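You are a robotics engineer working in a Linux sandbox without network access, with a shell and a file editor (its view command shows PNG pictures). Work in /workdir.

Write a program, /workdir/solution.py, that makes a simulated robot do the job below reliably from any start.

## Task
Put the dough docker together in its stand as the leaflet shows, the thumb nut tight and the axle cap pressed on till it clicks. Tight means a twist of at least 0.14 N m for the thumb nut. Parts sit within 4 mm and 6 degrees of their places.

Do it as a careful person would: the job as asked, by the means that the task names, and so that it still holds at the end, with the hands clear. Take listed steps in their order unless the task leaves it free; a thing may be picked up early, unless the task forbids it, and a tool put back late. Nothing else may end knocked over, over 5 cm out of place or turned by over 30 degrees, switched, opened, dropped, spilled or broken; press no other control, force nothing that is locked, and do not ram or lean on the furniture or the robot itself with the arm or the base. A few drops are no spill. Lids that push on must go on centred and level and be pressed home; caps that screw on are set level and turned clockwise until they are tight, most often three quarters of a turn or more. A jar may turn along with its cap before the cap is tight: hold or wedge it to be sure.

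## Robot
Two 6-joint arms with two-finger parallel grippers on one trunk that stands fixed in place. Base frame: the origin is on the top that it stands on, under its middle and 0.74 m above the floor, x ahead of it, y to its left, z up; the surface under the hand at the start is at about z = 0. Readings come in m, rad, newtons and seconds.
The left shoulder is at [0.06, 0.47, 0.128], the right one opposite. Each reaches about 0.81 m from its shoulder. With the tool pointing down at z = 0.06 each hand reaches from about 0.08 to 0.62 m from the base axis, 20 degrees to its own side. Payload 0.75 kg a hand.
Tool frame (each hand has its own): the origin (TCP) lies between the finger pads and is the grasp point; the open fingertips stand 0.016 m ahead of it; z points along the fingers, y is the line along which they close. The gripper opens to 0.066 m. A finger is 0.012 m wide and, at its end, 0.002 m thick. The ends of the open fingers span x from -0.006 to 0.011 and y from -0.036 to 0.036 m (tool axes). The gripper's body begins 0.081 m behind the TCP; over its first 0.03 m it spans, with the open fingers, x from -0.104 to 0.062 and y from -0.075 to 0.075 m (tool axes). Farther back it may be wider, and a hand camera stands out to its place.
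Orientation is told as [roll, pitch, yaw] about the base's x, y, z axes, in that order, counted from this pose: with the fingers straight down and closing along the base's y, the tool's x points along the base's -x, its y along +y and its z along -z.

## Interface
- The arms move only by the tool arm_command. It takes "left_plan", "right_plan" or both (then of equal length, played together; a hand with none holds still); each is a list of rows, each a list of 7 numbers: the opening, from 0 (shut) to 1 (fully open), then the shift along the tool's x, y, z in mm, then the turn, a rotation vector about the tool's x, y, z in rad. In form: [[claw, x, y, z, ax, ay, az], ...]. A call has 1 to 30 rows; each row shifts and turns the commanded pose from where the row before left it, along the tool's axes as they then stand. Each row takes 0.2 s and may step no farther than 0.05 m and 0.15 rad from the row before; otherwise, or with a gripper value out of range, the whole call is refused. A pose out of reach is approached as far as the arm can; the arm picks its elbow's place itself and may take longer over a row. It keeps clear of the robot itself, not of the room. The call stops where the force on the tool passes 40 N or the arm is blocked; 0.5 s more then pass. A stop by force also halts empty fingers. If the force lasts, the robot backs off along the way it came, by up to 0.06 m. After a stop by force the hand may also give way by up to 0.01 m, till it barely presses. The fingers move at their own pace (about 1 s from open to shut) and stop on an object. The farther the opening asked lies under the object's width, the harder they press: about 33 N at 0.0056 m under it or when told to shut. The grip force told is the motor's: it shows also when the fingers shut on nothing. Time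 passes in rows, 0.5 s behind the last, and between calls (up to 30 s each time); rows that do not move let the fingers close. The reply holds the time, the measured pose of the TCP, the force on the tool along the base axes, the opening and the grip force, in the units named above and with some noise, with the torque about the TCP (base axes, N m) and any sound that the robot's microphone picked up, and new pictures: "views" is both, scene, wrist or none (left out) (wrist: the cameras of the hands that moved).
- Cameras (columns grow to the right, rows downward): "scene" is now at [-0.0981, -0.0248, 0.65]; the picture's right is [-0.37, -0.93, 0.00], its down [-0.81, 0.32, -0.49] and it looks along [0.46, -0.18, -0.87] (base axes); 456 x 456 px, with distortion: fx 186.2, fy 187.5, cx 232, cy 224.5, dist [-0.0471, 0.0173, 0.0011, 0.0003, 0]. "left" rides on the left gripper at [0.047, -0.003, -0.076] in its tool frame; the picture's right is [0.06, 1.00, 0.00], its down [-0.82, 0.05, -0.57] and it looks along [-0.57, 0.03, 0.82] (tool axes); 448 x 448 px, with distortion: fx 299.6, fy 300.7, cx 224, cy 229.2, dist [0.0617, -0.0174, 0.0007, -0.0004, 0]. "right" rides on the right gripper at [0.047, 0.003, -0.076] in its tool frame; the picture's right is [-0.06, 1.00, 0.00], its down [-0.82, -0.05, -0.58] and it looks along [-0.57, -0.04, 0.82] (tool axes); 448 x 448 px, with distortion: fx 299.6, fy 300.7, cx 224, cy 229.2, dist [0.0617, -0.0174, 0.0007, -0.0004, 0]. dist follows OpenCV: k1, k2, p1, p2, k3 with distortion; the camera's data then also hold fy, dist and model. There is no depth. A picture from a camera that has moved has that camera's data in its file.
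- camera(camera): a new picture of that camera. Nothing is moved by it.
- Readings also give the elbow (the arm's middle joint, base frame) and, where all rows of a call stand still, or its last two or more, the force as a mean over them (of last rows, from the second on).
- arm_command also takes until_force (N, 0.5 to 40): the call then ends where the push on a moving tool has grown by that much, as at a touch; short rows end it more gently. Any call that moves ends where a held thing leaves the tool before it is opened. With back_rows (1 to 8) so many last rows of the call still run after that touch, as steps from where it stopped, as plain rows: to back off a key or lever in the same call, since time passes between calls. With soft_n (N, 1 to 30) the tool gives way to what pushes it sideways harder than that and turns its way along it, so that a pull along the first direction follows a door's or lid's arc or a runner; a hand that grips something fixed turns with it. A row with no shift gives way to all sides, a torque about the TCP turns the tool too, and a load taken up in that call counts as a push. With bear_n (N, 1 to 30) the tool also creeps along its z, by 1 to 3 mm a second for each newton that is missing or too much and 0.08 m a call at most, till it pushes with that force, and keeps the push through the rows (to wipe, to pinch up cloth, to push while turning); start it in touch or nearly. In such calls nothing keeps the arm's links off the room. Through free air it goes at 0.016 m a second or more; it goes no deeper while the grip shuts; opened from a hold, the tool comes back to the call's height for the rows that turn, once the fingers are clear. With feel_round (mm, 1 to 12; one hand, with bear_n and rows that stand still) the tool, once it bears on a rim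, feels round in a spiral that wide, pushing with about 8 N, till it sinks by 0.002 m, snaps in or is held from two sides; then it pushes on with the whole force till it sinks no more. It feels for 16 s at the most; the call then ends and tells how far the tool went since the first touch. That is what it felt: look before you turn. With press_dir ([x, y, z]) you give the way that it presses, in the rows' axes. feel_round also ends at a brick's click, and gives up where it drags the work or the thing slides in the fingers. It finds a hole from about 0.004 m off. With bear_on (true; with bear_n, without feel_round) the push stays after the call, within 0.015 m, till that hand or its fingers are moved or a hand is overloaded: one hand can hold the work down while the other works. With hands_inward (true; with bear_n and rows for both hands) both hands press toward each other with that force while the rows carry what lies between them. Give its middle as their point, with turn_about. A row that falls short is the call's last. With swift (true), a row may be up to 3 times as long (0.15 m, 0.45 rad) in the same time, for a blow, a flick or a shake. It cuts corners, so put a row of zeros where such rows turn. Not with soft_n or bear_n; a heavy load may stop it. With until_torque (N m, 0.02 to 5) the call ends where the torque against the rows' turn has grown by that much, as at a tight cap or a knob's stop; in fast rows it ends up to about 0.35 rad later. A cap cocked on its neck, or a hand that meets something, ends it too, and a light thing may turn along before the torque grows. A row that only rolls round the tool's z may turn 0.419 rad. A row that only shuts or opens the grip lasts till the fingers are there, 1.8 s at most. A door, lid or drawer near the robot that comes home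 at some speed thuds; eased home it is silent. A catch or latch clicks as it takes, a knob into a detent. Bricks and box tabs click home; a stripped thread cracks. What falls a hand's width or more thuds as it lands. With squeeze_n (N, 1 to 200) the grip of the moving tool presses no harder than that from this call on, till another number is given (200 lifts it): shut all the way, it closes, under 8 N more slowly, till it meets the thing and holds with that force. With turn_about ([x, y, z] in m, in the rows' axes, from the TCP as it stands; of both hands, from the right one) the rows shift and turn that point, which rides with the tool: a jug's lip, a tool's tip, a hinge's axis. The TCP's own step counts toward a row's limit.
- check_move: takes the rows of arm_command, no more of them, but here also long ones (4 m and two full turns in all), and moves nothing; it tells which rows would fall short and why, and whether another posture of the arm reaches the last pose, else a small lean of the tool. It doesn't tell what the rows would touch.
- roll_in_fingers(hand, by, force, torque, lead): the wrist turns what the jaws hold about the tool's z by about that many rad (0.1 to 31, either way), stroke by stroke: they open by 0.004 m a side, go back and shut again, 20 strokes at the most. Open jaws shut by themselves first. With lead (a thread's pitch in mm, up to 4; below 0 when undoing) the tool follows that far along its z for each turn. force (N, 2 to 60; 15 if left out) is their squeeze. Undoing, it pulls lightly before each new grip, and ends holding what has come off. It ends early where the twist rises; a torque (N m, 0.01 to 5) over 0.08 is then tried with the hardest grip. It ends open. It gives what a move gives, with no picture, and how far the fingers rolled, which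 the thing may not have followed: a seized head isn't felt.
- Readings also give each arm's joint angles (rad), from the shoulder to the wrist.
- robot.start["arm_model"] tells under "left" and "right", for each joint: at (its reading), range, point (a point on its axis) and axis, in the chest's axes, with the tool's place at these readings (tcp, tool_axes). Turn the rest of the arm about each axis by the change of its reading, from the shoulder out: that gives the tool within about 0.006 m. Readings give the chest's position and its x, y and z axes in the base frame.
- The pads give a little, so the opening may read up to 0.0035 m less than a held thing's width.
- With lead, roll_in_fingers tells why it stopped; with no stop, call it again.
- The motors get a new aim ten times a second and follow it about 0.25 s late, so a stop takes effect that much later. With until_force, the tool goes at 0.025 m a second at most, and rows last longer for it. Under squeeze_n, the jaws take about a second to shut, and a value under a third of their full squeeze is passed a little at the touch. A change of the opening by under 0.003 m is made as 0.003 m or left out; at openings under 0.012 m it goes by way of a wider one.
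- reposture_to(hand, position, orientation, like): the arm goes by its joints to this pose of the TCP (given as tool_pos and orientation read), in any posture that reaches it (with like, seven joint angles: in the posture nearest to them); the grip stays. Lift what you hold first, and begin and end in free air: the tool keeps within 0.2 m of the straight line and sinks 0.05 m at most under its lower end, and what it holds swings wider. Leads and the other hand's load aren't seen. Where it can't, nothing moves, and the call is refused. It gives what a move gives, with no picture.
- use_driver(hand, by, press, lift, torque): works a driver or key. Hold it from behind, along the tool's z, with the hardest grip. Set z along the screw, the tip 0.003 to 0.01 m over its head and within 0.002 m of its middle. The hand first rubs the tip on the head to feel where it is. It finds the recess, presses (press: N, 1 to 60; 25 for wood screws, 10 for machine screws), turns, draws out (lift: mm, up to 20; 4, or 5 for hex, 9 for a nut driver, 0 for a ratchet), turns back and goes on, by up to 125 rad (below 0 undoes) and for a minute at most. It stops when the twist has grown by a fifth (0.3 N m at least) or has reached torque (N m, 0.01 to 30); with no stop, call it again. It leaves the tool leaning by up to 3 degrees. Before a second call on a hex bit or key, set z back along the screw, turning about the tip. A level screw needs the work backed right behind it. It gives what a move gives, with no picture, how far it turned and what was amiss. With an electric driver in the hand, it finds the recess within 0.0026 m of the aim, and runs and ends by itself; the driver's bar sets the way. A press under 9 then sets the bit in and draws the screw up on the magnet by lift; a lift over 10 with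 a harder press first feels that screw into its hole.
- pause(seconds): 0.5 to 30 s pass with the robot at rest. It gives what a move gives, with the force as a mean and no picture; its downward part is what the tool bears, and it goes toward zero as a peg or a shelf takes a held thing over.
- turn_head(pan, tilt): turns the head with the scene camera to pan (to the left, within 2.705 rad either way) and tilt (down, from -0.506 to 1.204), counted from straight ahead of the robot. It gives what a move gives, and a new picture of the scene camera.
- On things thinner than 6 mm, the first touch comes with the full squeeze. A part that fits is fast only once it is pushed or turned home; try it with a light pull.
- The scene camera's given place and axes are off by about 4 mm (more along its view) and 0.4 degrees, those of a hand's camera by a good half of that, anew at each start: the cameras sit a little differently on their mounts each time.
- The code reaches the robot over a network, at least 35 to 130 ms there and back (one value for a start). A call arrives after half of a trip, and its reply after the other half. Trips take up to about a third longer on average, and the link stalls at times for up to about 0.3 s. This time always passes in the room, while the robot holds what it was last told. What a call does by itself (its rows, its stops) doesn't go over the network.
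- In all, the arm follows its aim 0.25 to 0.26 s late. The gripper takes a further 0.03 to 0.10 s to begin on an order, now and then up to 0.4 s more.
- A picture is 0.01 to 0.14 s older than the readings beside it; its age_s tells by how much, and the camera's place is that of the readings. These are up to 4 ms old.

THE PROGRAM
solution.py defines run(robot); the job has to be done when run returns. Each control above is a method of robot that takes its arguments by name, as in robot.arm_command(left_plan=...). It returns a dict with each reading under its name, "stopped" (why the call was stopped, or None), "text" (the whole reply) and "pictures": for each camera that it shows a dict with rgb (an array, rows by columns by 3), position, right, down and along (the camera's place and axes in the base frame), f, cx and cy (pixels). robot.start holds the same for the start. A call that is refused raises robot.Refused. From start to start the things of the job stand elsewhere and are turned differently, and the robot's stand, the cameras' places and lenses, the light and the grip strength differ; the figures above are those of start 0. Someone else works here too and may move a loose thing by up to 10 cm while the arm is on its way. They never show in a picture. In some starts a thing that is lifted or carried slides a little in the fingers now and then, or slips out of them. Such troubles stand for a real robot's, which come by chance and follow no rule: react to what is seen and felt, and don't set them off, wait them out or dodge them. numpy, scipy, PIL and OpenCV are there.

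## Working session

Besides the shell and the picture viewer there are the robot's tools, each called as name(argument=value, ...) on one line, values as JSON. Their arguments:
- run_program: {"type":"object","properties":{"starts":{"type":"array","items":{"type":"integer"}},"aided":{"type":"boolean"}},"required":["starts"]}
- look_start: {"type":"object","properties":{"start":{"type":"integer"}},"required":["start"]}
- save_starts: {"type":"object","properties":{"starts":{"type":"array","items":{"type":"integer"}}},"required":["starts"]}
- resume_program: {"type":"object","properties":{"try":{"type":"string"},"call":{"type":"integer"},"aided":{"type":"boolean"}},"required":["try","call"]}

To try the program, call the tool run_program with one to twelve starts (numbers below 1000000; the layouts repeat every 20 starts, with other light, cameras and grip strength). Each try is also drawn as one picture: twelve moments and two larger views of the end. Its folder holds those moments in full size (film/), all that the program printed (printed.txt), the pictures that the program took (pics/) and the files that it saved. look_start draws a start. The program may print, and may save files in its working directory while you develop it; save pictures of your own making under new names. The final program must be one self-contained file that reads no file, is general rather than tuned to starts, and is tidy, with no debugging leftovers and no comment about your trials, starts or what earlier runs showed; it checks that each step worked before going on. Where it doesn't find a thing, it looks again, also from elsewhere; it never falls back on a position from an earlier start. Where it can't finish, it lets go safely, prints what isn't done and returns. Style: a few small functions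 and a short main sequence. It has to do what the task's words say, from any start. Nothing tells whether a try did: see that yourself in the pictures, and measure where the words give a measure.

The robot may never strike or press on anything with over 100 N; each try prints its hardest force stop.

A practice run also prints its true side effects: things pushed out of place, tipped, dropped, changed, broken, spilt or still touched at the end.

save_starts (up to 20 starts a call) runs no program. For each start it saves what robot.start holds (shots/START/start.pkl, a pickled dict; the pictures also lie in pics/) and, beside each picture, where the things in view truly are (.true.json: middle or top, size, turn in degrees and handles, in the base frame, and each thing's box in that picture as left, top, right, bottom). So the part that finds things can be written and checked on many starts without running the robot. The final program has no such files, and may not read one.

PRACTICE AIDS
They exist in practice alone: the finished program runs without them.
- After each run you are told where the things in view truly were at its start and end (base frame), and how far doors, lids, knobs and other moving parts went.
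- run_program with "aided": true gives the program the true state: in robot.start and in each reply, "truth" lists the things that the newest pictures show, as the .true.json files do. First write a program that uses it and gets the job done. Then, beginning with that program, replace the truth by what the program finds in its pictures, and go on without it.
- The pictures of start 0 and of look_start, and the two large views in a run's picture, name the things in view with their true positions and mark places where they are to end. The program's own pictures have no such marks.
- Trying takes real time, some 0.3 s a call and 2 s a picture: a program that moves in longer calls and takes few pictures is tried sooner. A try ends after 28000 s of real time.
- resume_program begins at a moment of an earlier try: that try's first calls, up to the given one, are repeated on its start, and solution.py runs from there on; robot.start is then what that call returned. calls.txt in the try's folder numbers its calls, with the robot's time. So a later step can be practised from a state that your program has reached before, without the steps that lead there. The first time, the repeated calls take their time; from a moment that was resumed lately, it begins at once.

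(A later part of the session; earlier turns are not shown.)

run_program(starts=[160,161,162,163,164,165,166,167,168,169])

```text
start 160: the program ran to its end; ended at 2130 s after 729 calls; force stops 0; side effects: none; picture: runs/032_start160/film.png
truly, at the start (base frame, m): docker frame middle [0.369, -0.104, 0.024], turned -90.0 degrees; end disc middle [0.31, -0.3, 0.025], turned -90.0 degrees; pin wheel middle [0.195, 0.162, 0.026], turned -90.0 degrees; spacer middle [0.185, -0.305, 0.025], turned -90.0 degrees; pin wheel middle [0.195, 0.072, 0.026], turned -90.0 degrees; spacer middle [0.185, -0.368, 0.025], turned -90.0 degrees; pin wheel middle [0.285, 0.162, 0.026], turned -90.0 degrees; spacer middle [0.245, -0.305, 0.025], turned -90.0 degrees; pin wheel middle [0.285, 0.072, 0.026], turned -90.0 degrees; spacer middle [0.245, -0.368, 0.025], turned -90.0 degrees; pin wheel middle [0.365, 0.117, 0.026], turned -90.0 degrees; end disc middle [0.31, -0.372, 0.025], turned -90.0 degrees; thumb nut middle [0.453, -0.254, 0.019], turned 156.0 degrees; axle cap middle [0.453, -0.367, 0.021], turned 170.0 degrees; docker stand middle [0.22, -0.13, 0.064], turned -90.0 degrees; docker drying board middle [0.305, -0.1, 0.014], turned -90.0 degrees
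truly, at the end (base frame, m): docker frame middle [0.369, -0.104, 0.024], turned -90.0 degrees; end disc middle [0.31, -0.3, 0.025], turned -90.0 degrees; pin wheel middle [0.195, 0.162, 0.026], turned -90.0 degrees; spacer middle [0.185, -0.305, 0.025], turned -90.0 degrees; pin wheel middle [0.195, 0.072, 0.026], turned -90.0 degrees; spacer middle [0.185, -0.368, 0.025], turned -90.0 degrees; pin wheel middle [0.285, 0.162, 0.026], turned -90.0 degrees; spacer middle [0.245, -0.305, 0.025], turned -90.0 degrees; pin wheel middle [0.285, 0.072, 0.026], turned -90.0 degrees; spacer middle [0.245, -0.368, 0.025], turned -90.0 degrees; pin wheel middle [0.365, 0.117, 0.026], turned -90.0 degrees; end disc middle [0.31, -0.372, 0.025], turned -90.0 degrees; thumb nut middle [0.453, -0.254, 0.019], turned 156.0 degrees; axle cap middle [0.453, -0.367, 0.021], turned 170.0 degrees; docker stand middle [0.22, -0.13, 0.064], turned -90.0 degrees; docker drying board middle [0.305, -0.1, 0.014], turned -90.0 degrees
Trouble: a spacer is not to be seen
Trouble: a spacer is not to be seen
Trouble: a spacer is not to be seen
Trouble: a spacer is not to be seen
Trouble: a spacer is not to be seen
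Trouble: a spacer is not to be seen
Trouble: a spacer is not to be seen
Not done: finding the parts, seating the frame, putting on part 1 (disc), putting on part 2 (wheel), putting on part 3 (spacer), putting on part 4 (wheel), putting on part 5 (spacer), putting on part 6 (wheel), putting on part 7 (spacer), putting on part 8 (wheel), putting on part 9 (spacer), putting on part 10 (wheel), putting on part 11 (disc), putting on part 12 (nut), putting on part 13 (cap), setting the frame upright

start 161: the program ran to its end; ended at 1595 s after 845 calls; force stops 0; side effects: none; picture: runs/032_start161/film.png
truly, at the start (base frame, m): docker frame middle [0.319, -0.054, 0.024], turned -90.0 degrees; end disc middle [0.26, -0.25, 0.025], turned -90.0 degrees; pin wheel middle [0.145, 0.212, 0.026], turned -90.0 degrees; spacer middle [0.135, -0.255, 0.025], turned -90.0 degrees; pin wheel middle [0.145, 0.122, 0.026], turned -90.0 degrees; spacer middle [0.135, -0.318, 0.025], turned -90.0 degrees; pin wheel middle [0.235, 0.212, 0.026], turned -90.0 degrees; spacer middle [0.195, -0.255, 0.025], turned -90.0 degrees; pin wheel middle [0.235, 0.122, 0.026], turned -90.0 degrees; spacer middle [0.195, -0.318, 0.025], turned -90.0 degrees; pin wheel middle [0.315, 0.167, 0.026], turned -90.0 degrees; end disc middle [0.26, -0.322, 0.025], turned -90.0 degrees; thumb nut middle [0.383, -0.234, 0.019], turned 124.0 degrees; axle cap middle [0.391, -0.313, 0.021], turned 108.0 degrees; docker stand middle [0.17, -0.08, 0.064], turned -90.0 degrees; docker drying board middle [0.255, -0.05, 0.014], turned -90.0 degrees
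truly, at the end (base frame, m): docker frame middle [0.169, -0.093, 0.11], turned -90.0 degrees; end disc middle [0.17, -0.004, 0.16], turned -163.0 degrees; pin wheel middle [0.169, -0.003, 0.062], turned -74.0 degrees; pin wheel middle [0.17, -0.003, 0.105], turned -69.0 degrees; pin wheel middle [0.17, -0.003, 0.084], turned -106.0 degrees; pin wheel middle [0.17, -0.003, 0.127], turned -71.0 degrees; pin wheel middle [0.17, -0.004, 0.149], turned 180.0 degrees; thumb nut middle [0.17, -0.004, 0.174], turned 129.0 degrees; axle cap middle [0.17, -0.004, 0.195], turned 144.0 degrees; docker stand middle [0.17, -0.08, 0.064], turned -90.0 degrees; docker drying board middle [0.255, -0.05, 0.014], turned -90.0 degrees

start 162: the program ran to its end; ended at 1525 s after 762 calls; force stops 0; side effects: none; picture: runs/032_start162/film.png
truly, at the start (base frame, m): docker frame middle [0.319, -0.054, 0.024], turned -90.0 degrees; end disc middle [0.26, -0.25, 0.025], turned -90.0 degrees; pin wheel middle [0.145, 0.212, 0.026], turned -90.0 degrees; spacer middle [0.135, -0.255, 0.025], turned -90.0 degrees; pin wheel middle [0.145, 0.122, 0.026], turned -90.0 degrees; spacer middle [0.135, -0.318, 0.025], turned -90.0 degrees; pin wheel middle [0.235, 0.212, 0.026], turned -90.0 degrees; spacer middle [0.195, -0.255, 0.025], turned -90.0 degrees; pin wheel middle [0.235, 0.122, 0.026], turned -90.0 degrees; spacer middle [0.195, -0.318, 0.025], turned -90.0 degrees; pin wheel middle [0.315, 0.167, 0.026], turned -90.0 degrees; end disc middle [0.26, -0.322, 0.025], turned -90.0 degrees; thumb nut middle [0.323, -0.2, 0.019], turned 69.0 degrees; axle cap middle [0.401, -0.296, 0.021], turned -129.0 degrees
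truly, at the end (base frame, m): docker frame middle [0.17, -0.094, 0.11], turned -90.0 degrees; end disc middle [0.171, -0.005, 0.16], turned -164.0 degrees; pin wheel middle [0.17, -0.004, 0.062], turned -71.0 degrees; pin wheel middle [0.171, -0.005, 0.105], turned -71.0 degrees; pin wheel middle [0.17, -0.005, 0.084], turned -107.0 degrees; pin wheel middle [0.17, -0.005, 0.127], turned -71.0 degrees; pin wheel middle [0.171, -0.005, 0.149], turned 72.0 degrees; thumb nut middle [0.171, -0.005, 0.174], turned -32.0 degrees; axle cap middle [0.171, -0.005, 0.195], turned -21.0 degrees; docker stand middle [0.17, -0.08, 0.064], turned -90.0 degrees; docker drying board middle [0.255, -0.05, 0.014], turned -90.0 degrees

start 163: the program ran to its end; ended at 1777 s after 918 calls; force stops 0; side effects: none; picture: runs/032_start163/film.png
truly, at the start (base frame, m): docker frame middle [0.369, -0.104, 0.024], turned -90.0 degrees; end disc middle [0.31, -0.3, 0.025], turned -90.0 degrees; pin wheel middle [0.195, 0.162, 0.026], turned -90.0 degrees; spacer middle [0.185, -0.305, 0.025], turned -90.0 degrees; pin wheel middle [0.195, 0.072, 0.026], turned -90.0 degrees; spacer middle [0.185, -0.368, 0.025], turned -90.0 degrees; pin wheel middle [0.285, 0.162, 0.026], turned -90.0 degrees; spacer middle [0.245, -0.305, 0.025], turned -90.0 degrees; pin wheel middle [0.285, 0.072, 0.026], turned -90.0 degrees; spacer middle [0.245, -0.368, 0.025], turned -90.0 degrees; pin wheel middle [0.365, 0.117, 0.026], turned -90.0 degrees; end disc middle [0.31, -0.372, 0.025], turned -90.0 degrees; thumb nut middle [0.365, -0.287, 0.019], turned -83.0 degrees; axle cap middle [0.516, -0.367, 0.009], turned 98.0 degrees; docker stand middle [0.22,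 -0.13, 0.064], turned -90.0 degrees
truly, at the end (base frame, m): docker frame middle [0.22, -0.145, 0.11], turned -90.0 degrees; end disc middle [0.222, -0.056, 0.16], turned 158.0 degrees; pin wheel middle [0.221, -0.055, 0.062], turned -74.0 degrees; pin wheel middle [0.221, -0.056, 0.105], turned -36.0 degrees; pin wheel middle [0.221, -0.055, 0.084], turned -110.0 degrees; pin wheel middle [0.221, -0.056, 0.127], turned -35.0 degrees; pin wheel middle [0.222, -0.056, 0.149], turned -72.0 degrees; thumb nut middle [0.221, -0.056, 0.174], turned -78.0 degrees; axle cap middle [0.221, -0.056, 0.195], turned 50.0 degrees; docker stand middle [0.22, -0.13, 0.064], turned -90.0 degrees; docker drying board middle [0.305, -0.1, 0.014], turned -90.0 degrees

start 164: the program ran to its end; ended at 1609 s after 774 calls; force stops 0; side effects: none; picture: runs/032_start164/film.png
truly, at the start (base frame, m): docker frame middle [0.369, -0.104, 0.024], turned -90.0 degrees; end disc middle [0.31, -0.3, 0.025], turned -90.0 degrees; pin wheel middle [0.195, 0.162, 0.026], turned -90.0 degrees; spacer middle [0.185, -0.305, 0.025], turned -90.0 degrees; pin wheel middle [0.195, 0.072, 0.026], turned -90.0 degrees; spacer middle [0.185, -0.368, 0.025], turned -90.0 degrees; pin wheel middle [0.285, 0.162, 0.026], turned -90.0 degrees; spacer middle [0.245, -0.305, 0.025], turned -90.0 degrees; pin wheel middle [0.285, 0.072, 0.026], turned -90.0 degrees; spacer middle [0.245, -0.368, 0.025], turned -90.0 degrees; pin wheel middle [0.365, 0.117, 0.026], turned -90.0 degrees; end disc middle [0.31, -0.372, 0.025], turned -90.0 degrees; thumb nut middle [0.451, -0.277, 0.019], turned -152.0 degrees; axle cap middle [0.44, -0.375, 0.021], turned 41.0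 degrees
truly, at the end (base frame, m): docker frame middle [0.22, -0.143, 0.11], turned -91.0 degrees; end disc middle [0.221, -0.054, 0.16], turned -162.0 degrees; pin wheel middle [0.221, -0.054, 0.062], turned -74.0 degrees; pin wheel middle [0.221, -0.054, 0.105], turned -36.0 degrees; pin wheel middle [0.221, -0.054, 0.084], turned -111.0 degrees; pin wheel middle [0.221, -0.054, 0.127], turned -36.0 degrees; pin wheel middle [0.221, -0.054, 0.149], turned 180.0 degrees; thumb nut middle [0.221, -0.054, 0.174], turned -131.0 degrees; axle cap middle [0.222, -0.054, 0.195], turned 89.0 degrees; docker stand middle [0.22, -0.13, 0.064], turned -90.0 degrees; docker drying board middle [0.305, -0.1, 0.014], turned -90.0 degrees

start 165: the program ran to its end; ended at 1780 s after 854 calls; force stops 0; side effects: none; picture: runs/032_start165/film.png
truly, at the start (base frame, m): docker frame middle [0.319, -0.054, 0.024], turned -90.0 degrees; end disc middle [0.26, -0.25, 0.025], turned -90.0 degrees; pin wheel middle [0.145, 0.212, 0.026], turned -90.0 degrees; spacer middle [0.135, -0.255, 0.025], turned -90.0 degrees; pin wheel middle [0.145, 0.122, 0.026], turned -90.0 degrees; spacer middle [0.135, -0.318, 0.025], turned -90.0 degrees; pin wheel middle [0.235, 0.212, 0.026], turned -90.0 degrees; spacer middle [0.195, -0.255, 0.025], turned -90.0 degrees; pin wheel middle [0.235, 0.122, 0.026], turned -90.0 degrees; spacer middle [0.195, -0.318, 0.025], turned -90.0 degrees; pin wheel middle [0.315, 0.167, 0.026], turned -90.0 degrees; end disc middle [0.26, -0.322, 0.025], turned -90.0 degrees; thumb nut middle [0.353, -0.243, 0.019], turned -172.0 degrees; axle cap middle [0.306, -0.355, 0.021], turned 23.0 degrees; docker stand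 middle [0.17, -0.08, 0.064], turned -90.0 degrees; docker drying board middle [0.255, -0.05, 0.014], turned -90.0 degrees
truly, at the end (base frame, m): docker frame middle [0.17, -0.094, 0.11], turned -91.0 degrees; end disc middle [0.173, -0.005, 0.16], turned -163.0 degrees; pin wheel middle [0.171, -0.004, 0.062], turned 178.0 degrees; pin wheel middle [0.172, -0.004, 0.105], turned -71.0 degrees; pin wheel middle [0.171, -0.004, 0.084], turned -106.0 degrees; pin wheel middle [0.172, -0.005, 0.127], turned -71.0 degrees; pin wheel middle [0.172, -0.004, 0.149], turned 180.0 degrees; thumb nut middle [0.173, -0.005, 0.174], turned 159.0 degrees; axle cap middle [0.173, -0.005, 0.195], turned 130.0 degrees; docker stand middle [0.17, -0.08, 0.064], turned -90.0 degrees; docker drying board middle [0.255, -0.05, 0.014], turned -90.0 degrees
Trouble: the wheel does not go onto the axle
Trouble: the wheel is not where it was

start 166: the program ran to its end; ended at 1629 s after 791 calls; force stops 0; side effects: none; picture: runs/032_start166/film.png
truly, at the start (base frame, m): docker frame middle [0.319, -0.054, 0.024], turned -90.0 degrees; end disc middle [0.26, -0.25, 0.025], turned -90.0 degrees; pin wheel middle [0.145, 0.212, 0.026], turned -90.0 degrees; spacer middle [0.135, -0.255, 0.025], turned -90.0 degrees; pin wheel middle [0.145, 0.122, 0.026], turned -90.0 degrees; spacer middle [0.135, -0.318, 0.025], turned -90.0 degrees; pin wheel middle [0.235, 0.212, 0.026], turned -90.0 degrees; spacer middle [0.195, -0.255, 0.025], turned -90.0 degrees; pin wheel middle [0.235, 0.122, 0.026], turned -90.0 degrees; spacer middle [0.195, -0.318, 0.025], turned -90.0 degrees; pin wheel middle [0.315, 0.167, 0.026], turned -90.0 degrees;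 end disc middle [0.26, -0.322, 0.025], turned -90.0 degrees; thumb nut middle [0.335, -0.184, 0.019], turned -32.0 degrees; axle cap middle [0.445, -0.267, 0.01], turned -164.0 degrees; docker stand middle [0.17, -0.08, 0.064], turned -90.0 degrees; docker drying board middle [0.255, -0.05, 0.014], turned -90.0 degrees
truly, at the end (base frame, m): docker frame middle [0.17, -0.094, 0.11], turned -91.0 degrees; end disc middle [0.171, -0.005, 0.16], turned -163.0 degrees; pin wheel middle [0.171, -0.005, 0.062], turned -73.0 degrees; pin wheel middle [0.171, -0.005, 0.105], turned -72.0 degrees; pin wheel middle [0.171, -0.005, 0.084], turned -107.0 degrees; pin wheel middle [0.171, -0.005, 0.127], turned -73.0 degrees; pin wheel middle [0.171, -0.005, 0.149], turned 71.0 degrees; thumb nut middle [0.171, -0.005, 0.174], turned -51.0 degrees; axle cap middle [0.171, -0.005, 0.195], turned 37.0 degrees; docker stand middle [0.17, -0.079, 0.064], turned -90.0 degrees; docker drying board middle [0.255, -0.05, 0.014], turned -90.0 degrees

start 167: the program ran to its end; ended at 1551 s after 783 calls; force stops 0; side effects: none; picture: runs/032_start167/film.png
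truly, at the start (base frame, m): docker frame middle [0.319, -0.054, 0.024], turned -90.0 degrees; end disc middle [0.26, -0.25, 0.025], turned -90.0 degrees; pin wheel middle [0.145, 0.212, 0.026], turned -90.0 degrees; spacer middle [0.135, -0.255, 0.025], turned -90.0 degrees; pin wheel middle [0.145, 0.122, 0.026], turned -90.0 degrees; spacer middle [0.135, -0.318, 0.025], turned -90.0 degrees; pin wheel middle [0.235, 0.212, 0.026], turned -90.0 degrees; spacer middle [0.195, -0.255, 0.025], turned -90.0 degrees; pin wheel middle [0.235, 0.122, 0.026], turned -90.0 degrees; spacer middle [0.195, -0.318, 0.025], turned -90.0 degrees; pin wheel middle [0.315, 0.167, 0.026], turned -90.0 degrees; end disc middle [0.26, -0.322, 0.025], turned -90.0 degrees; thumb nut middle [0.406, -0.195, 0.019], turned -39.0 degrees; axle cap middle [0.373, -0.338, 0.021], turned -21.0 degrees
truly, at the end (base frame, m): docker frame middle [0.17, -0.094, 0.11], turned -91.0 degrees; end disc middle [0.172, -0.005, 0.16], turned -164.0 degrees; pin wheel middle [0.171, -0.005, 0.062], turned -71.0 degrees; pin wheel middle [0.172, -0.004, 0.105], turned 145.0 degrees; pin wheel middle [0.171, -0.004, 0.084], turned -110.0 degrees; pin wheel middle [0.172, -0.005, 0.127], turned -72.0 degrees; pin wheel middle [0.172, -0.005, 0.149], turned -73.0 degrees; thumb nut middle [0.172, -0.005, 0.174], turned 157.0 degrees; axle cap middle [0.172, -0.005, 0.195], turned 15.0 degrees; docker stand middle [0.17, -0.08, 0.064], turned -90.0 degrees; docker drying board middle [0.255, -0.05, 0.014], turned -90.0 degrees

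start 168: the program ran to its end; ended at 1563 s after 796 calls; force stops 0; side effects: none; picture: runs/032_start168/film.png
truly, at the start (base frame, m): docker frame middle [0.319, -0.054, 0.024], turned -90.0 degrees; end disc middle [0.26, -0.25, 0.025], turned -90.0 degrees; pin wheel middle [0.145, 0.212, 0.026], turned -90.0 degrees; spacer middle [0.135, -0.255, 0.025], turned -90.0 degrees; pin wheel middle [0.145, 0.122, 0.026], turned -90.0 degrees; spacer middle [0.135, -0.318, 0.025], turned -90.0 degrees; pin wheel middle [0.235, 0.212, 0.026], turned -90.0 degrees; spacer middle [0.195, -0.255, 0.025], turned -90.0 degrees; pin wheel middle [0.235, 0.122, 0.026], turned -90.0 degrees; spacer middle [0.195, -0.318, 0.025], turned -90.0 degrees; pin wheel middle [0.315, 0.167, 0.026], turned -90.0 degrees; end disc middle [0.26, -0.322, 0.025], turned -90.0 degrees; thumb nut middle [0.322, -0.231, 0.019], turned -34.0 degrees; axle cap middle [0.365, -0.414, 0.009], turned 178.0 degrees; docker stand middle [0.17, -0.08, 0.064], turned -90.0 degrees; dough docker leaflet middle [0.538, -0.034, 0.133], turned -92.0 degrees
truly, at the end (base frame, m): docker frame middle [0.17, -0.094, 0.11], turned -90.0 degrees; end disc middle [0.17, -0.006, 0.16], turned -168.0 degrees; pin wheel middle [0.171, -0.005, 0.062], turned -71.0 degrees; pin wheel middle [0.17, -0.005, 0.105], turned -71.0 degrees; pin wheel middle [0.17, -0.005, 0.084], turned -108.0 degrees; pin wheel middle [0.17, -0.006, 0.127], turned -72.0 degrees; pin wheel middle [0.17, -0.006, 0.149], turned 73.0 degrees; thumb nut middle [0.17, -0.005, 0.174], turned 39.0 degrees; axle cap middle [0.17, -0.005, 0.195], turned 165.0 degrees; docker stand middle [0.17, -0.08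, 0.064], turned -90.0 degrees; docker drying board middle [0.255, -0.05, 0.014], turned -90.0 degrees
Trouble: the cap is not where it was

start 169: the program ran to its end; ended at 1906 s after 919 calls; force stops 0; side effects: none; picture: runs/032_start169/film.png
truly, at the start (base frame, m): docker frame middle [0.319, -0.054, 0.024], turned -90.0 degrees; end disc middle [0.26, -0.25, 0.025], turned -90.0 degrees; pin wheel middle [0.145, 0.212, 0.026], turned -90.0 degrees; spacer middle [0.135, -0.255, 0.025], turned -90.0 degrees; pin wheel middle [0.145, 0.122, 0.026], turned -90.0 degrees; spacer middle [0.135, -0.318, 0.025], turned -90.0 degrees; pin wheel middle [0.235, 0.212, 0.026], turned -90.0 degrees; spacer middle [0.195, -0.255, 0.025], turned -90.0 degrees; pin wheel middle [0.235, 0.122, 0.026], turned -90.0 degrees; spacer middle [0.195, -0.318, 0.025], turned -90.0 degrees; pin wheel middle [0.315, 0.167, 0.026], turned -90.0 degrees; end disc middle [0.26, -0.322, 0.025], turned -90.0 degrees; thumb nut middle [0.394, -0.265, 0.019], turned -68.0 degrees; axle cap middle [0.349, -0.395, 0.009], turned 161.0 degrees; docker stand middle [0.17, -0.08, 0.064], turned -90.0 degrees
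truly, at the end (base frame, m): docker frame middle [0.17, -0.095, 0.11], turned -90.0 degrees; end disc middle [0.171, -0.006, 0.16], turned -162.0 degrees; pin wheel middle [0.17, -0.005, 0.062], turned -178.0 degrees; pin wheel middle [0.171, -0.005, 0.105], turned -72.0 degrees; pin wheel middle [0.171, -0.005, 0.084], turned -108.0 degrees; pin wheel middle [0.171, -0.005, 0.127], turned -70.0 degrees; pin wheel middle [0.171, -0.006, 0.149], turned 72.0 degrees; thumb nut middle [0.171, -0.006, 0.174], turned -63.0 degrees; axle cap middle [0.171, -0.006, 0.195], turned -47.0 degrees; docker stand middle [0.17, -0.08, 0.064], turned -90.0 degrees; docker drying board middle [0.255, -0.05, 0.014], turned -90.0 degrees
Trouble: the cap is not where it was
```

```bash
cd /workdir; ls runs/032_start160 runs/032_start160/pics | head -50; ls runs/032_start160/pics | wc -l; head -40 runs/032_start160/calls.txt | cut -c1-150; cat src/e_calib.py; sed -n 1,45p src/g_job.py
```

```text
runs/032_start160:
calls.txt
film
film.png
pics
printed.txt
solution.py

runs/032_start160/pics:
000_left.json
000_left.png
000_right.json
000_right.png
000_scene.json
000_scene.png
003_scene.json
003_scene.png
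005_left.json
005_left.png
008_left.json
008_left.png
011_left.json
011_left.png
015_left.json
015_left.png
018_left.json
018_left.png
022_left.json
022_left.png
025_left.json
025_left.png
028_left.json
028_left.png
030_left.json
030_left.png
033_left.json
033_left.png
037_right.json
037_right.png
040_right.json
040_right.png
042_right.json
042_right.png
047_right.json
047_right.png
050_right.json
050_right.png
054_right.json
054_right.png
057_right.json
650
1 2.4 s arm_command
2 4.2 s arm_command
3 5.4 s turn_head
4 9.8 s arm_command
5 10.6 s arm_command
6 14.8 s arm_command
7 15.6 s arm_command
8 19.9 s arm_command
9 20.7 s arm_command
10 27.7 s arm_command
11 28.5 s arm_command
12 29.3 s arm_command
13 33.5 s arm_command
14 34.4 s arm_command
15 41.4 s arm_command
16 43.7 s arm_command
17 44.5 s arm_command
18 50.8 s arm_command
19 51.6 s arm_command
20 57.3 s arm_command
21 58.1 s arm_command
22 61.4 s arm_command
23 62.2 s arm_command
24 66.4 s arm_command
25 67.2 s arm_command
26 73.0 s arm_command
27 74.9 s arm_command
28 75.7 s arm_command
29 80.2 s arm_command
30 81.0 s arm_command
31 85.0 s arm_command
32 85.8 s arm_command
33 92.9 s arm_command
34 93.8 s arm_command
35 94.6 s arm_command
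36 99.0 s arm_command
37 99.9 s arm_command
38 107.1 s arm_command
39 109.3 s arm_command
40 110.2 s arm_command

# ---------------------------------------------------------------- calibration

ERROR_SIZE = np.r_[0.015, 0.01, 0.01, 0.05, 0.05, 0.05, 0.006, 0.004, 0.002, [0.001] * 3, [0.004] * 3]


def find_camera(arm, view):
    """Finds how the camera sits on the gripper, from the outline of the open fingers."""
    def fingers(eye):
        rows = []
        for side in (1, -1):
            corners = finger_corners(view.gap, side)[::-side]
            rows += [edge(0.9 * a + 0.1 * b, 0.1 * a + 0.9 * b, 12 if norm(a - b) < 0.02 else 32, -DARKER)
                     for a, b in zip(corners, corners[1:])]
        return np.vstack(rows)

    bare = View(view.picture)
    bare.camera = arm.mount
    shifts = np.vstack([grid(0.008, 0.0007) + z * Z for z in np.arange(-0.006, 0.007, 0.002)])
    pose, share, _ = fit([bare], fingers, search([bare], fingers, Pose(), shifts), [0.003] * 3 + [0.004] * 3, (5, 3, 2, 1.5))
    if share > 0.6:
        arm.mount = pose.inverse() @ arm.mount
    return share > 0.6


class Survey:
    """The rings on their pegs serve as marks from which the errors of both arms are worked out."""

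    def __init__(self, arms):
        self.arms, self.kinds, self.marks, self.sights = arms, [], np.zeros((0, 3)), []

    def match(self, kind, place, within):
        gaps = np.where(np.array(self.kinds, str) == kind, norm((self.marks - place)[:, :2]), 1)
        return int(np.argmin(gaps)) if np.any(gaps < within) else None

    def add(self, view, board):
        seen = []
        for kind in ('wheel', 'disc', 'spacer'):
            top, eye = PEG_SEAT + HEIGHT[kind], view.camera.p
            for place in rings_in(view, kind, top, board.p, 0.34):
                place = eye + (place - eye) * (top - eye[2]) / (place[2] - eye[2])
                if norm(place - eye) < 0.42 and on_board(board, place, 0.02):
                    seen.append((kind, place))
        shifts = [0 * Z] + [mark - place for _, place in seen for mark in self.marks if norm(mark - place) < 0.045]
        shift = max(shifts, key=lambda s: sum(self.match(k, p + s, 0.015) is not None for k, p in seen) - 20 * norm(s))
        marks = []
        for kind, place in seen:
            if self.match(kind, place + shift, 0.025) is None:
                self.kinds.append(kind)
                self.marks = np.vstack([self.marks, place + shift])
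            marks.append(self.match(kind, place + shift, 0.025))
        if seen:
            self.sights.append((view, marks, view.project(np.array([place for _, place in seen]))))
            self.adjust()

    def adjust(self, rounds=5):
        tops, cameras = PEG_SEAT + np.array([HEIGHT[kind] for kind in self.kinds]), {}

        def camera(view, error):
            key = id(view), error.tobytes()
            if key not in cameras:
                cameras[key] = view.arm.pose(view.q, error * ERROR_SIZE) @ view.arm.mount
            return cameras[key]

        def misfit(x):
            errors, marks = dict(zip(self.arms, x[:30].reshape(2, 15))), x[30:].reshape(-1, 3) / 100
            off = [view.project(marks[which], camera(view, errors[view.arm])) - pixels for view, which, pixels in self.sights]
            off = np.r_[np.concatenate(off).ravel() / 0.3, (marks[:, 2] - tops) / 0.0003]
            return np.r_[x[:30], off / (1 + (off / 3) ** 2) ** 0.25]

        start = np.concatenate([arm.error / ERROR_SIZE for arm in self.arms] + [self.marks.ravel() * 100])
        result = least_squares(misfit, start, max_nfev=rounds)
        self.marks, self.spread = result.x[30:].reshape(-1, 3) / 100, 0.3 * np.median(np.abs(result.fun[30:]))
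        for arm, error in zip(self.arms, result.x[:30].reshape(2, 15)):
            arm.error = error * ERROR_SIZE


BOARD_SIZE = np.array([0.32, 0.62])


def on_board(board, place, margin=0.0):
    return np.all(np.abs(board.inverse() @ place)[..., :2] < BOARD_SIZE / 2 + margin, -1)


def board_shape(eye):
    corners = np.c_[BOARD_SIZE / 2 * [[1, -1], [1, 1], [-1, 1], [-1, -1], [1, -1]], np.zeros(5)]
    rows = [edge(0.97 * a + 0.03 * b, 0.03 * a + 0.97 * b, 30, (0.7, 0, -0.7)) for a, b in zip(corners, corners[1:])]
    return np.vstack([side - BOARD_TOP * np.eye(9)[2] * (np.cross(side[0, 3:6], Z) @ (eye - side[0, :3]) > 0) for side in rows])


def board_in(view):
    """The blue board in a picture of the scene camera, its x pointing away from the robot."""
    points, colours, _ = from_above(view, BOARD_TOP, 0.3 * X, 0.6, 0.003)
    count, labels, stats, _ = cv2.connectedComponentsWithStats(np.uint8(likeness('board', colours) * (colours[..., 2] > 60) > 0.8))
    if count < 2:
        return None
    patch = points[labels == 1 + np.argmax(stats[1:, cv2.CC_STAT_AREA])]
    middle, size, angle = cv2.minAreaRect(np.float32(patch[:, :2]))
    if np.abs(np.sort(size) - BOARD_SIZE).max() > 0.04:
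        return None
    return Pose([*middle, BOARD_TOP], turn(wrap(np.radians(angle + 90 * (size[0] > size[1])), np.pi) * Z))



# The leaflet leans back from its foot, which lies along its y through its origin.
LEAFLET_HALF, LEAFLET_RISE = 0.21 * Y, np.array([0.142, 0, 0.265])


def leaflet_shape(eye):
    corners = [LEAFLET_HALF, -LEAFLET_HALF, LEAFLET_RISE - LEAFLET_HALF, LEAFLET_RISE + LEAFLET_HALF, LEAFLET_HALF]
    return np.vstack([edge(a, b, 24, DARKER) for a, b in zip(corners, corners[1:])])


def leaflet_in(view, board):
    """The leaflet, which stands somewhere behind the board, in a picture of the scene camera."""
    seen = fit([view], board_shape, board, [0.004] * 3 + [0.005, 0.005, 0.02])[0]
    guesses = [seen.nudged([BOARD_SIZE[0] / 2 + 0.05, 0, -0.0055, 0, 0, yaw]) for yaw in np.linspace(-0.06, 0.06, 5)]
    guesses = [search([view], leaflet_shape, guess, grid(1, 0.02, 0.05 * X, 0.2 * Y)) for guess in guesses]
    return board @ seen.inverse() @ best_fit([view], leaflet_shape, guesses, [0.004, 0.004, 0.001, 0.002, 0.002, 0.02], 0.002)[0]


# ---------------------------------------------------------------- the work place

ORDER = ['disc'] + ['wheel', 'spacer'] * 4 + ['wheel', 'disc', 'nut', 'cap']
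SPARE_PEG = 0.0675 * X  # from a disc's peg
# Survey views: the point looked at on the board (y toward the arm's side), the hand's height, lean, spin and sway.
SURVEY = [(-0.04, 0.22, 0.21, 0.2, 0.0, 0.0), (-0.04, 0.22, 0.17, 0.0, 1.3, 0.25), (-0.04, 0.22, 0.16, 0.45, 2.6, -0.2),
          (-0.04, 0.22, 0.19, -0.1, -1.3, -0.2), (-0.04, 0.22, 0.16, 0.5, -2.6, 0.2), (0.03, 0.22, 0.16, -0.2, 0.3, 0.0),
          (-0.06, 0.1, 0.22, 0.4, -2.7, 0.0), (-0.05, -0.08, 0.21, 0.3, 0.0, 0.0), (0.04, 0.0, 0.19, 0.25, 1.0, 0.0),
          (-0.07, 0.0, 0.2, 0.4, 2.7, 0.0)]
# Lean, spin and sway of the hand for looking at one point from several sides.
SIDES = [(0.3, 0.0, -0.4), (0.3, 0.0, 0.4), (0.0, 0.0, 0.0), (0.5, 0.0, 0.0), (0.3, 2.6, 0.0), (-0.2, 0.0, 0.35),
         (-0.2, 0.0, -0.35), (0.6, -2.6, 0.3), (0.6, 0.0, 0.5), (-0.4, 0.0, 0.0)]


class Bench:
    """The two arms and what is known of the things in front of them."""

    def __init__(self, robot):
        self.robot = robot
        self.arms = self.left, self.right = Arm(robot, 'left'), Arm(robot, 'right')
        self.board = self.leaflet = self.stand = self.frame = None
        self.loose = []  # kind and pose of each part that lies about
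        self.pegs, self.snags = [], []  # places of the board's pegs, and where the fingers have met something
        self.stack = []  # the kinds that are on the axle
        self.last_seen = None  # where a part that is missed was last
        self.lifted_from = None  # the tool's pose where it took the frame
        self.clicks = 0  # how many had been heard before the newest part came to the axle
        self.round = 0  # counts the failures, so that each new attempt differs

    def other(self, arm):
        return self.right if arm is self.left else self.left

    def by_reach(self, place):
        return sorted(self.arms, key=lambda arm: bool(arm.load) + norm(place - arm.shoulder))

    def on_axle(self, place):
        local = self.frame.inverse() @ place if self.frame else -Z
        return norm(local[:2]) < 0.02 and COLLAR_TOP < local[2] < TIP + 0.025

    def cap_clicked(self):
        return sum(arm.clicks for arm in self.arms) > self.clicks

    def forget(self, pose):
```

View /workdir/runs/032_start160/film.png

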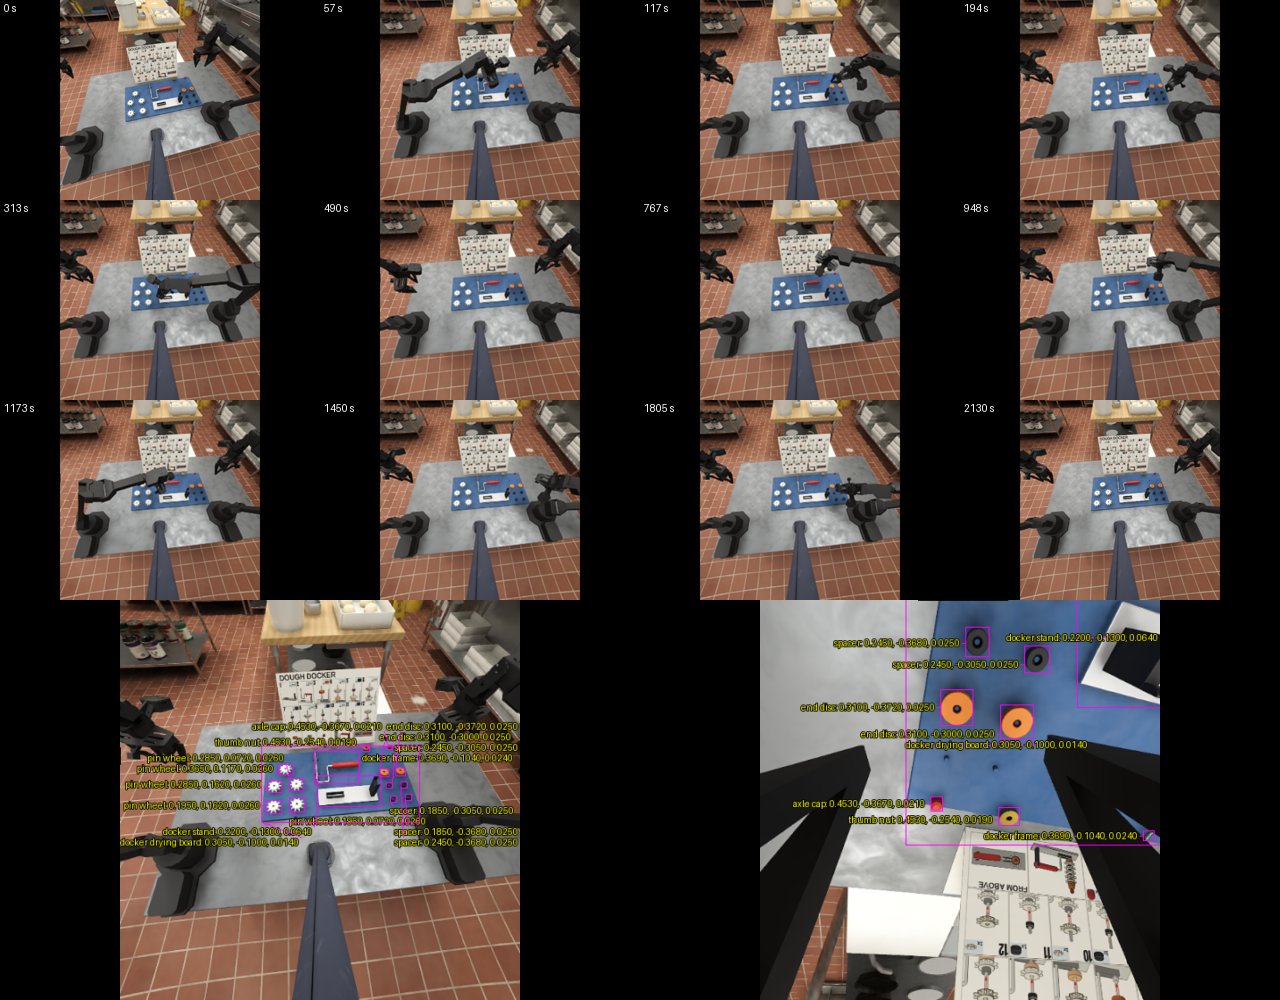

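```bash
cd /workdir && cat src/c_view.py; cat runs/032_start160/pics/037_right.json | head -60 | tr -d '\n ' ; echo; sed -n 30,80p dev/data.py
```

```text
# ---------------------------------------------------------------- pictures

FINGER = np.array([[-18.9, 4.7, -30], [-1.5, -0.2, 16.5], [8.4, 0.1, 17.4], [14.4, 15.8, -15]]) / 1000


def camera_pose(picture):
    axes = np.array([picture['right'], picture['down'], picture['along']]).T
    return Pose(picture['position'], Rotation.from_matrix(axes).as_matrix())


def finger_corners(gap, side):
    """The outline of a finger as the hand's camera sees it, in the tool's axes."""
    return (FINGER + gap / 2 * Y) * [1, side, 1]


class View:
    """A picture with its camera; `free` marks what the fingers do not hide."""

    def __init__(self, picture, arm=None):
        self.lens = np.array([[picture['f'], 0, picture['cx']], [0, picture['fy'], picture['cy']], [0, 0, 1]])
        self.dist = np.array(picture['dist'], float)
        self.image = cv2.GaussianBlur(np.asarray(picture['rgb'], np.float32), (0, 0), 0.8)
        self.across, self.down = (cv2.Sobel(self.image, -1, i, 1 - i, ksize=1) / 2 for i in (1, 0))
        self.free = np.pad(np.ones(np.array(self.image.shape[:2]) - 6, np.uint8), 3)
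        self.picture, self.arm, self.camera = picture, arm, camera_pose(picture)
        if arm:
            self.q, self.gap, self.tool = arm.q, arm.gap, arm.pose()
            self.camera = self.tool @ arm.mount
            for side in (1, -1):
                back, near, far, root = self.tool @ finger_corners(self.gap, side)
                line = self.project(np.vstack([between(1.6 * back - 0.6 * near, near, 8), between(far, 1.9 * root - 0.9 * far, 8)]))
                edge = 225 + 700 * side
                outline = [np.round(np.vstack([line, [[edge, line[-1, 1]], [edge, 900], [line[0, 0], 900]]])).astype(np.int32)]
                cv2.polylines(cv2.fillPoly(self.free, outline, 0), outline, True, 0, 5)

    def in_hand(self):
        """The same picture, with its camera placed in the tool's axes."""
        view = copy(self)
        view.camera = self.arm.mount
        return view

    def without(self, things):
        """The same picture, with what some balls cover marked as hidden."""
        view, depths = copy(self), (things[:, :3] - self.camera.p) @ self.camera.R[:, 2]
        view.free = self.free.copy()
        for pixel, radius, depth in zip(self.project(things[:, :3]), things[:, 3], depths):
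            if depth > 0.05 and np.abs(pixel).max() < 999:
                cv2.circle(view.free, (round(pixel[0]), round(pixel[1])), round(self.lens[0, 0] * radius / depth), 0, -1)
        return view

    def project(self, points, camera=None):
        camera = camera or self.camera
        local = (points - camera.p) @ camera.R
        x, y = (local[..., i] / np.maximum(local[..., 2], 1e-3) for i in (0, 1))
        k1, k2, p1, p2, k3 = self.dist
        r2 = np.minimum(x * x + y * y, 3)
        gain = 1 + r2 * (k1 + r2 * (k2 + r2 * k3))
        bent = np.stack([x * gain + 2 * p1 * x * y + p2 * (r2 + 2 * x * x), y * gain + 2 * p2 * x * y + p1 * (r2 + 2 * y * y)], -1)
        return bent * np.diag(self.lens)[:2] + self.lens[:2, 2]

    def sample(self, image, pixels, how=cv2.INTER_LINEAR):
        flat = np.clip(pixels, -9, 999).astype(np.float32).reshape(-1, pixels.shape[-2], 2)
        return cv2.remap(image, flat, None, how).reshape(pixels.shape[:-1] + image.shape[2:])

    def shows(self, points):
        return self.sample(self.free, self.project(points), cv2.INTER_NEAREST) > 0

    def colour(self, points):
        return self.sample(self.image, self.project(points))

    def normals(self, points, tangents):
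        along = unit(self.project(points + 1e-4 * tangents) - self.project(points))
        return along[:, ::-1] * [-1, 1]

    def contrast(self, pixels, normals, tint, how=cv2.INTER_LINEAR):
        """How fast the colour changes across a line: toward the tint, or any way if that is zero."""
        slope = self.sample(self.across, pixels, how) * normals[..., :1] + self.sample(self.down, pixels, how) * normals[..., 1:]
        return np.where(tint.any(-1), (slope * tint).sum(-1), norm(slope))

    def glare(self, pixels, normals):
        """The way in which an overexposed white spreads across a line: 1 toward its right-hand side, -1 or 0."""
        before, after = ramp(self.sample(self.image, np.array([pixels - 3 * normals, pixels + 3 * normals])).min(-1), 235, 250)
        return before - after

    def edges(self, pixels, normals, tint, reach):
        """Offset and strength of the best edge within reach of each pixel."""
        steps = np.arange(-reach - 0.5, reach + 0.6, 0.5)
        power = self.contrast(pixels[:, None] + steps[:, None] * normals[:, None], normals[:, None], tint[:, None], cv2.INTER_CUBIC)
        peak = (power[:, 1:-1] >= power[:, :-2]) & (power[:, 1:-1] > power[:, 2:])
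        rows, best = np.arange(len(pixels)), np.argmax(peak * power[:, 1:-1] / (1 + (steps[1:-1] / reach) ** 2), 1)
        before, top, after = (power[rows, best + i] for i in range(3))
        fine = np.clip(0.25 * (before - after) / np.minimum(before - 2 * top + after, -1e-6), -0.5, 0.5)
        return steps[best + 1] + fine, top * peak[rows, best]


# ---------------------------------------------------------------- fitting outlines
# A shape is a function of the eye's place in the thing's own axes. It gives rows of nine numbers:
# a point of the outline, its direction, and the change of colour toward its right-hand side.

ANY, DARKER = np.zeros(3), -np.ones(3) / 3


def outline(points, tangents, tint=ANY):
    return np.hstack(np.broadcast_arrays(points, tangents, tint))


def edge(a, b, count, tint=ANY):
    return outline(between(a, b, count), unit(np.subtract(b, a)), tint)


def rim(radius, height, count, tint=ANY, span=(0, 2 * np.pi)):
    angle = span[0] + (np.arange(count) + 0.5) * (span[1] - span[0]) / count
    out = np.c_[np.cos(angle), np.sin(angle), 0 * angle]
    return outline(radius * out + height * Z, np.cross(Z, out), tint)


def rod(a, b, radius, eye, count, tint=ANY):
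    """The two flanks of a cylinder."""
    a, b = np.array(a, float), np.array(b, float)
    out = radius * unit(np.cross(b - a, eye - a))
    return np.vstack([edge(a + out, b + out, count, tint), edge(b - out, a - out, count, tint)])


def silhouette(points, eye, count, tint):
    """The outline of the convex body that some points span."""
    local = (points - eye) @ swing(Z, unit(points.mean(0) - eye))
    flat = local[:, :2] / local[:, 2:]
    hull = cv2.convexHull(np.float32(flat), clockwise=True, returnPoints=False).ravel()
    hull = np.r_[hull, hull[0]]
    length = np.r_[0, np.cumsum(norm(np.diff(flat[hull], axis=0)))]
    place = np.interp((np.arange(count) + 0.5) / count * length[-1], length, np.arange(len(hull)))
    first, second = points[hull[place.astype(int)]], points[hull[place.astype(int) + 1]]
    return outline(first + (place % 1)[:, None] * (second - first), unit(second - first), tint)


def visible_outline(view, shape, pose):
    rows = shape(pose.inverse() @ view.camera.p)
    rows = rows[view.shows(pose @ rows[:, :3])] if len(rows) else rows
    return rows[:, :3], rows[:, 3:6], rows[:, 6:]


def on_edges(views, shape, pose, shifts):
    """For each shift of a pose, how well the outline lies on the edges of the pictures, from 0 to 1."""
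    score = np.zeros(len(shifts))
    for view in views:
        rows = shape(pose.inverse() @ view.camera.p)
        points = pose @ rows[:, :3]
        power = view.contrast(view.project(points + shifts[:, None]), view.normals(points, rows[:, 3:6] @ pose.R.T), rows[:, 6:])
        score += np.where(view.shows(points + shifts[:, None]), np.tanh(power / 8), 0.15).mean(1)
    return score / len(views)


def search(views, shape, pose, shifts):
    return pose + shifts[np.argmax(on_edges(views, shape, pose, shifts))]


def fit(views, shape, pose, doubt, reaches=(4, 3, 2, 1.5), start=np.zeros(6)):
    """Refines a pose, within the doubt about its own six ways to move. A seventh unknown is how far glare spreads.

    Gives the pose with the share and the number of outline points that then lie on an edge.
    """
    doubt, change = np.r_[doubt, 0], np.r_[start, 0]
    for reach in reaches:
        now, effects, offsets, weights = pose.nudged(change * doubt), [np.zeros((0, 7))], [[]], [[]]
        for view in views:
            points, tangents, tint = visible_outline(view, shape, now)
            if len(points):
                pixels, normals = view.project(now @ points), view.normals(now @ points, tangents @ now.R.T)
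                glare = 0.3 * view.glare(pixels, normals)
                offset, power = view.edges(pixels + change[6] * glare[:, None] * normals, normals, tint, reach)
                moved = np.array([view.project(pose.nudged((change + step) * doubt) @ points) for step in 0.01 * np.eye(6, 7)])
                effects.append(np.c_[100 * ((moved - pixels) * normals).sum(-1).T, glare])
                offsets.append(offset)
                weights.append(np.clip((power - 1.5) / 6, 0, 1))
        effect, offset, weight, step = np.vstack(effects), np.concatenate(offsets), np.concatenate(weights), np.zeros(7)
        for scale in reach / np.array([1, 2, 3, 3]):
            trust = weight / (1 + ((offset - effect @ step) / scale) ** 2) ** 2
            step = np.linalg.solve(effect.T @ (effect * trust[:, None]) + np.eye(7), effect.T @ (trust * offset) - change)
        change += step
    good = (np.abs(offset - effect @ step) < 0.8) & (weight > 0.15)
    return pose.nudged(change * doubt), good.sum() / max(len(good), 1), good.sum()


def refit(views, shape, pose, doubt, reaches=(5, 3, 2, 1.5), tries=12):
    """The best of several fits that begin at different poses within the doubt."""
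    starts = np.random.default_rng(0).normal(size=(tries, 6)) * np.linspace(0, 1, tries)[:, None]
    return max((fit(views, shape, pose, doubt, reaches, start) for start in starts), key=lambda result: result[1])
{"position":[0.1554,-0.4039,0.2745],"right":[-0.5297,0.848,0.0119],"down":[0.5897,0.3582,0.7239],"along":[0.6097,0.3905,-0.6898],"f":299.6,"cx":224.0,"cy":229.2,"fy":300.7,"dist":[0.0617,-0.0174,0.0007,-0.0004,0],"model":"radial","age_s":0.039}
        centre=(P[:,:2].min(0)+P[:,:2].max(0))/2 if len(P) else np.array([224,224.])
    if half is None: half=np.ptp(P[:,:2],axis=0).max()/2+margin if len(P) else 224
    k=size/2/half; A=np.array([[-k,0,size/2+k*centre[0]],[0,-k,size/2+k*centre[1]]])
    if not v.arm: A=np.array([[k,0,size/2-k*centre[0]],[0,k,size/2-k*centre[1]]])
    im=cv2.warpAffine(((np.clip(v.raw if hasattr(v,'raw') else v.image,0,255)/255)**gamma*255).astype(np.uint8),A,(size,size),flags=cv2.INTER_CUBIC)
    if dots:
        for u,w,g in P: cv2.circle(im,tuple(int(round(x*8)) for x in A@[u,w,1]),9,(0,255,0) if g else (255,0,255),-1,cv2.LINE_AA,3)
    cv2.putText(im,str(label),(3,12),0,.42,(255,255,0))
    return im
def views_of(log,arms=None,lo=0,hi=None):
    arms=arms or {h:Arm(Fake(log),h) for h in ('left','right')}
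    for i,(n,k,r) in list(enumerate(log))[lo:hi]:
        for h,a in arms.items():
            if h+'_tool_pos' in r: a.read(r)
            if i and h in r.get('pictures',{}):
                v=View(r['pictures'][h],a); v.raw=r['pictures'][h]['rgb']; v.i=i; yield v
def calibrated(run):
    log,_=load(run); cal,marks,kinds,board=pickle.load(open('/workdir/tmp/cal2.pkl','rb'))[run]
    arms={h:Arm(Fake(log),h) for h in ('left','right')}
    for h,a in arms.items(): a.error,a.mount=cal[h]
    return log,list(views_of(log,arms)),marks,kinds,board
KIND={'end disc':'disc','spacer':'spacer','pin wheel':'wheel'}
def true_views(run):
    """views with cameras calibrated against the true ring places"""
    log,V,marks,kinds,board=calibrated(run)
    T=[(KIND[t['name']],np.r_[t['centre'][:2],t['foot_top_z'][1]]) for t in truth(log) if t['name'] in KIND]
    obs=[]
    for v in V:
        for k,m in zip(kinds[:11],marks[:11]):
            if norm(m-v.camera.p)<.4 and v.shows(m[None])[0]:
                p,s,c=fit([v],ring(k),Pose(m),[.005]*3+[0]*3,(3,2,1.5))
                P=min((t[1] for t in T),key=lambda t:norm(t-m))
                if s>.6 and c>30 and norm(P-m)<.015: obs.append((v,P,v.project(p.p)))
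    for a in {v.arm for v in V}:
        O=[o for o in obs if o[0].arm is a]; W=[v for v in V if v.arm is a]
        def res(x):
            cam={v:a.pose(v.q,x*ERROR_SIZE)@a.mount for v in W}
            return np.r_[x,np.concatenate([v.project(P,cam[v])-uv for v,P,uv in O])/.3]
        a.error=least_squares(res,a.error/ERROR_SIZE,loss='soft_l1',f_scale=3).x*ERROR_SIZE
    return log,list(views_of(log,{v.arm.name:v.arm for v in V}))
def fit_dims(items,make,d,free,reaches=(4,3,2,1.5,1.5)):
    """items: (view,pose); make(d)->shape ; d dict"""
    d=dict(d)
    for reach in reaches:
        J=[];E=[];W=[]
        for v,pose in items:
            eye=pose.inverse()@v.camera.p; rows=make(d)(eye)
            if not len(rows): continue
            ok=v.shows(pose@rows[:,:3])&(norm(rows[:,:3]-eye)<.33)
            if not ok.any(): continue
            P=pose@rows[ok,:3]; uv=v.project(P); n=v.normals(P,rows[ok,3:6]@pose.R.T); off,pw=v.edges(uv,n,rows[ok,6:],reach)
```

```bash
cd /workdir && python3 - <<'E'
import cv2,glob,numpy as np
f=sorted(glob.glob('runs/032_start160/pics/*_right.png'))[1:13]
print(f)
ims=[cv2.imread(x) for x in f]
cv2.imwrite('tmp/o.png',np.vstack([np.hstack(ims[i:i+4]) for i in (0,4,8)]))
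E
```

```text
['runs/032_start160/pics/037_right.png', 'runs/032_start160/pics/040_right.png', 'runs/032_start160/pics/042_right.png', 'runs/032_start160/pics/047_right.png', 'runs/032_start160/pics/050_right.png', 'runs/032_start160/pics/054_right.png', 'runs/032_start160/pics/057_right.png', 'runs/032_start160/pics/060_right.png', 'runs/032_start160/pics/062_right.png', 'runs/032_start160/pics/065_right.png', 'runs/032_start160/pics/068_right.png', 'runs/032_start160/pics/070_right.png']
```

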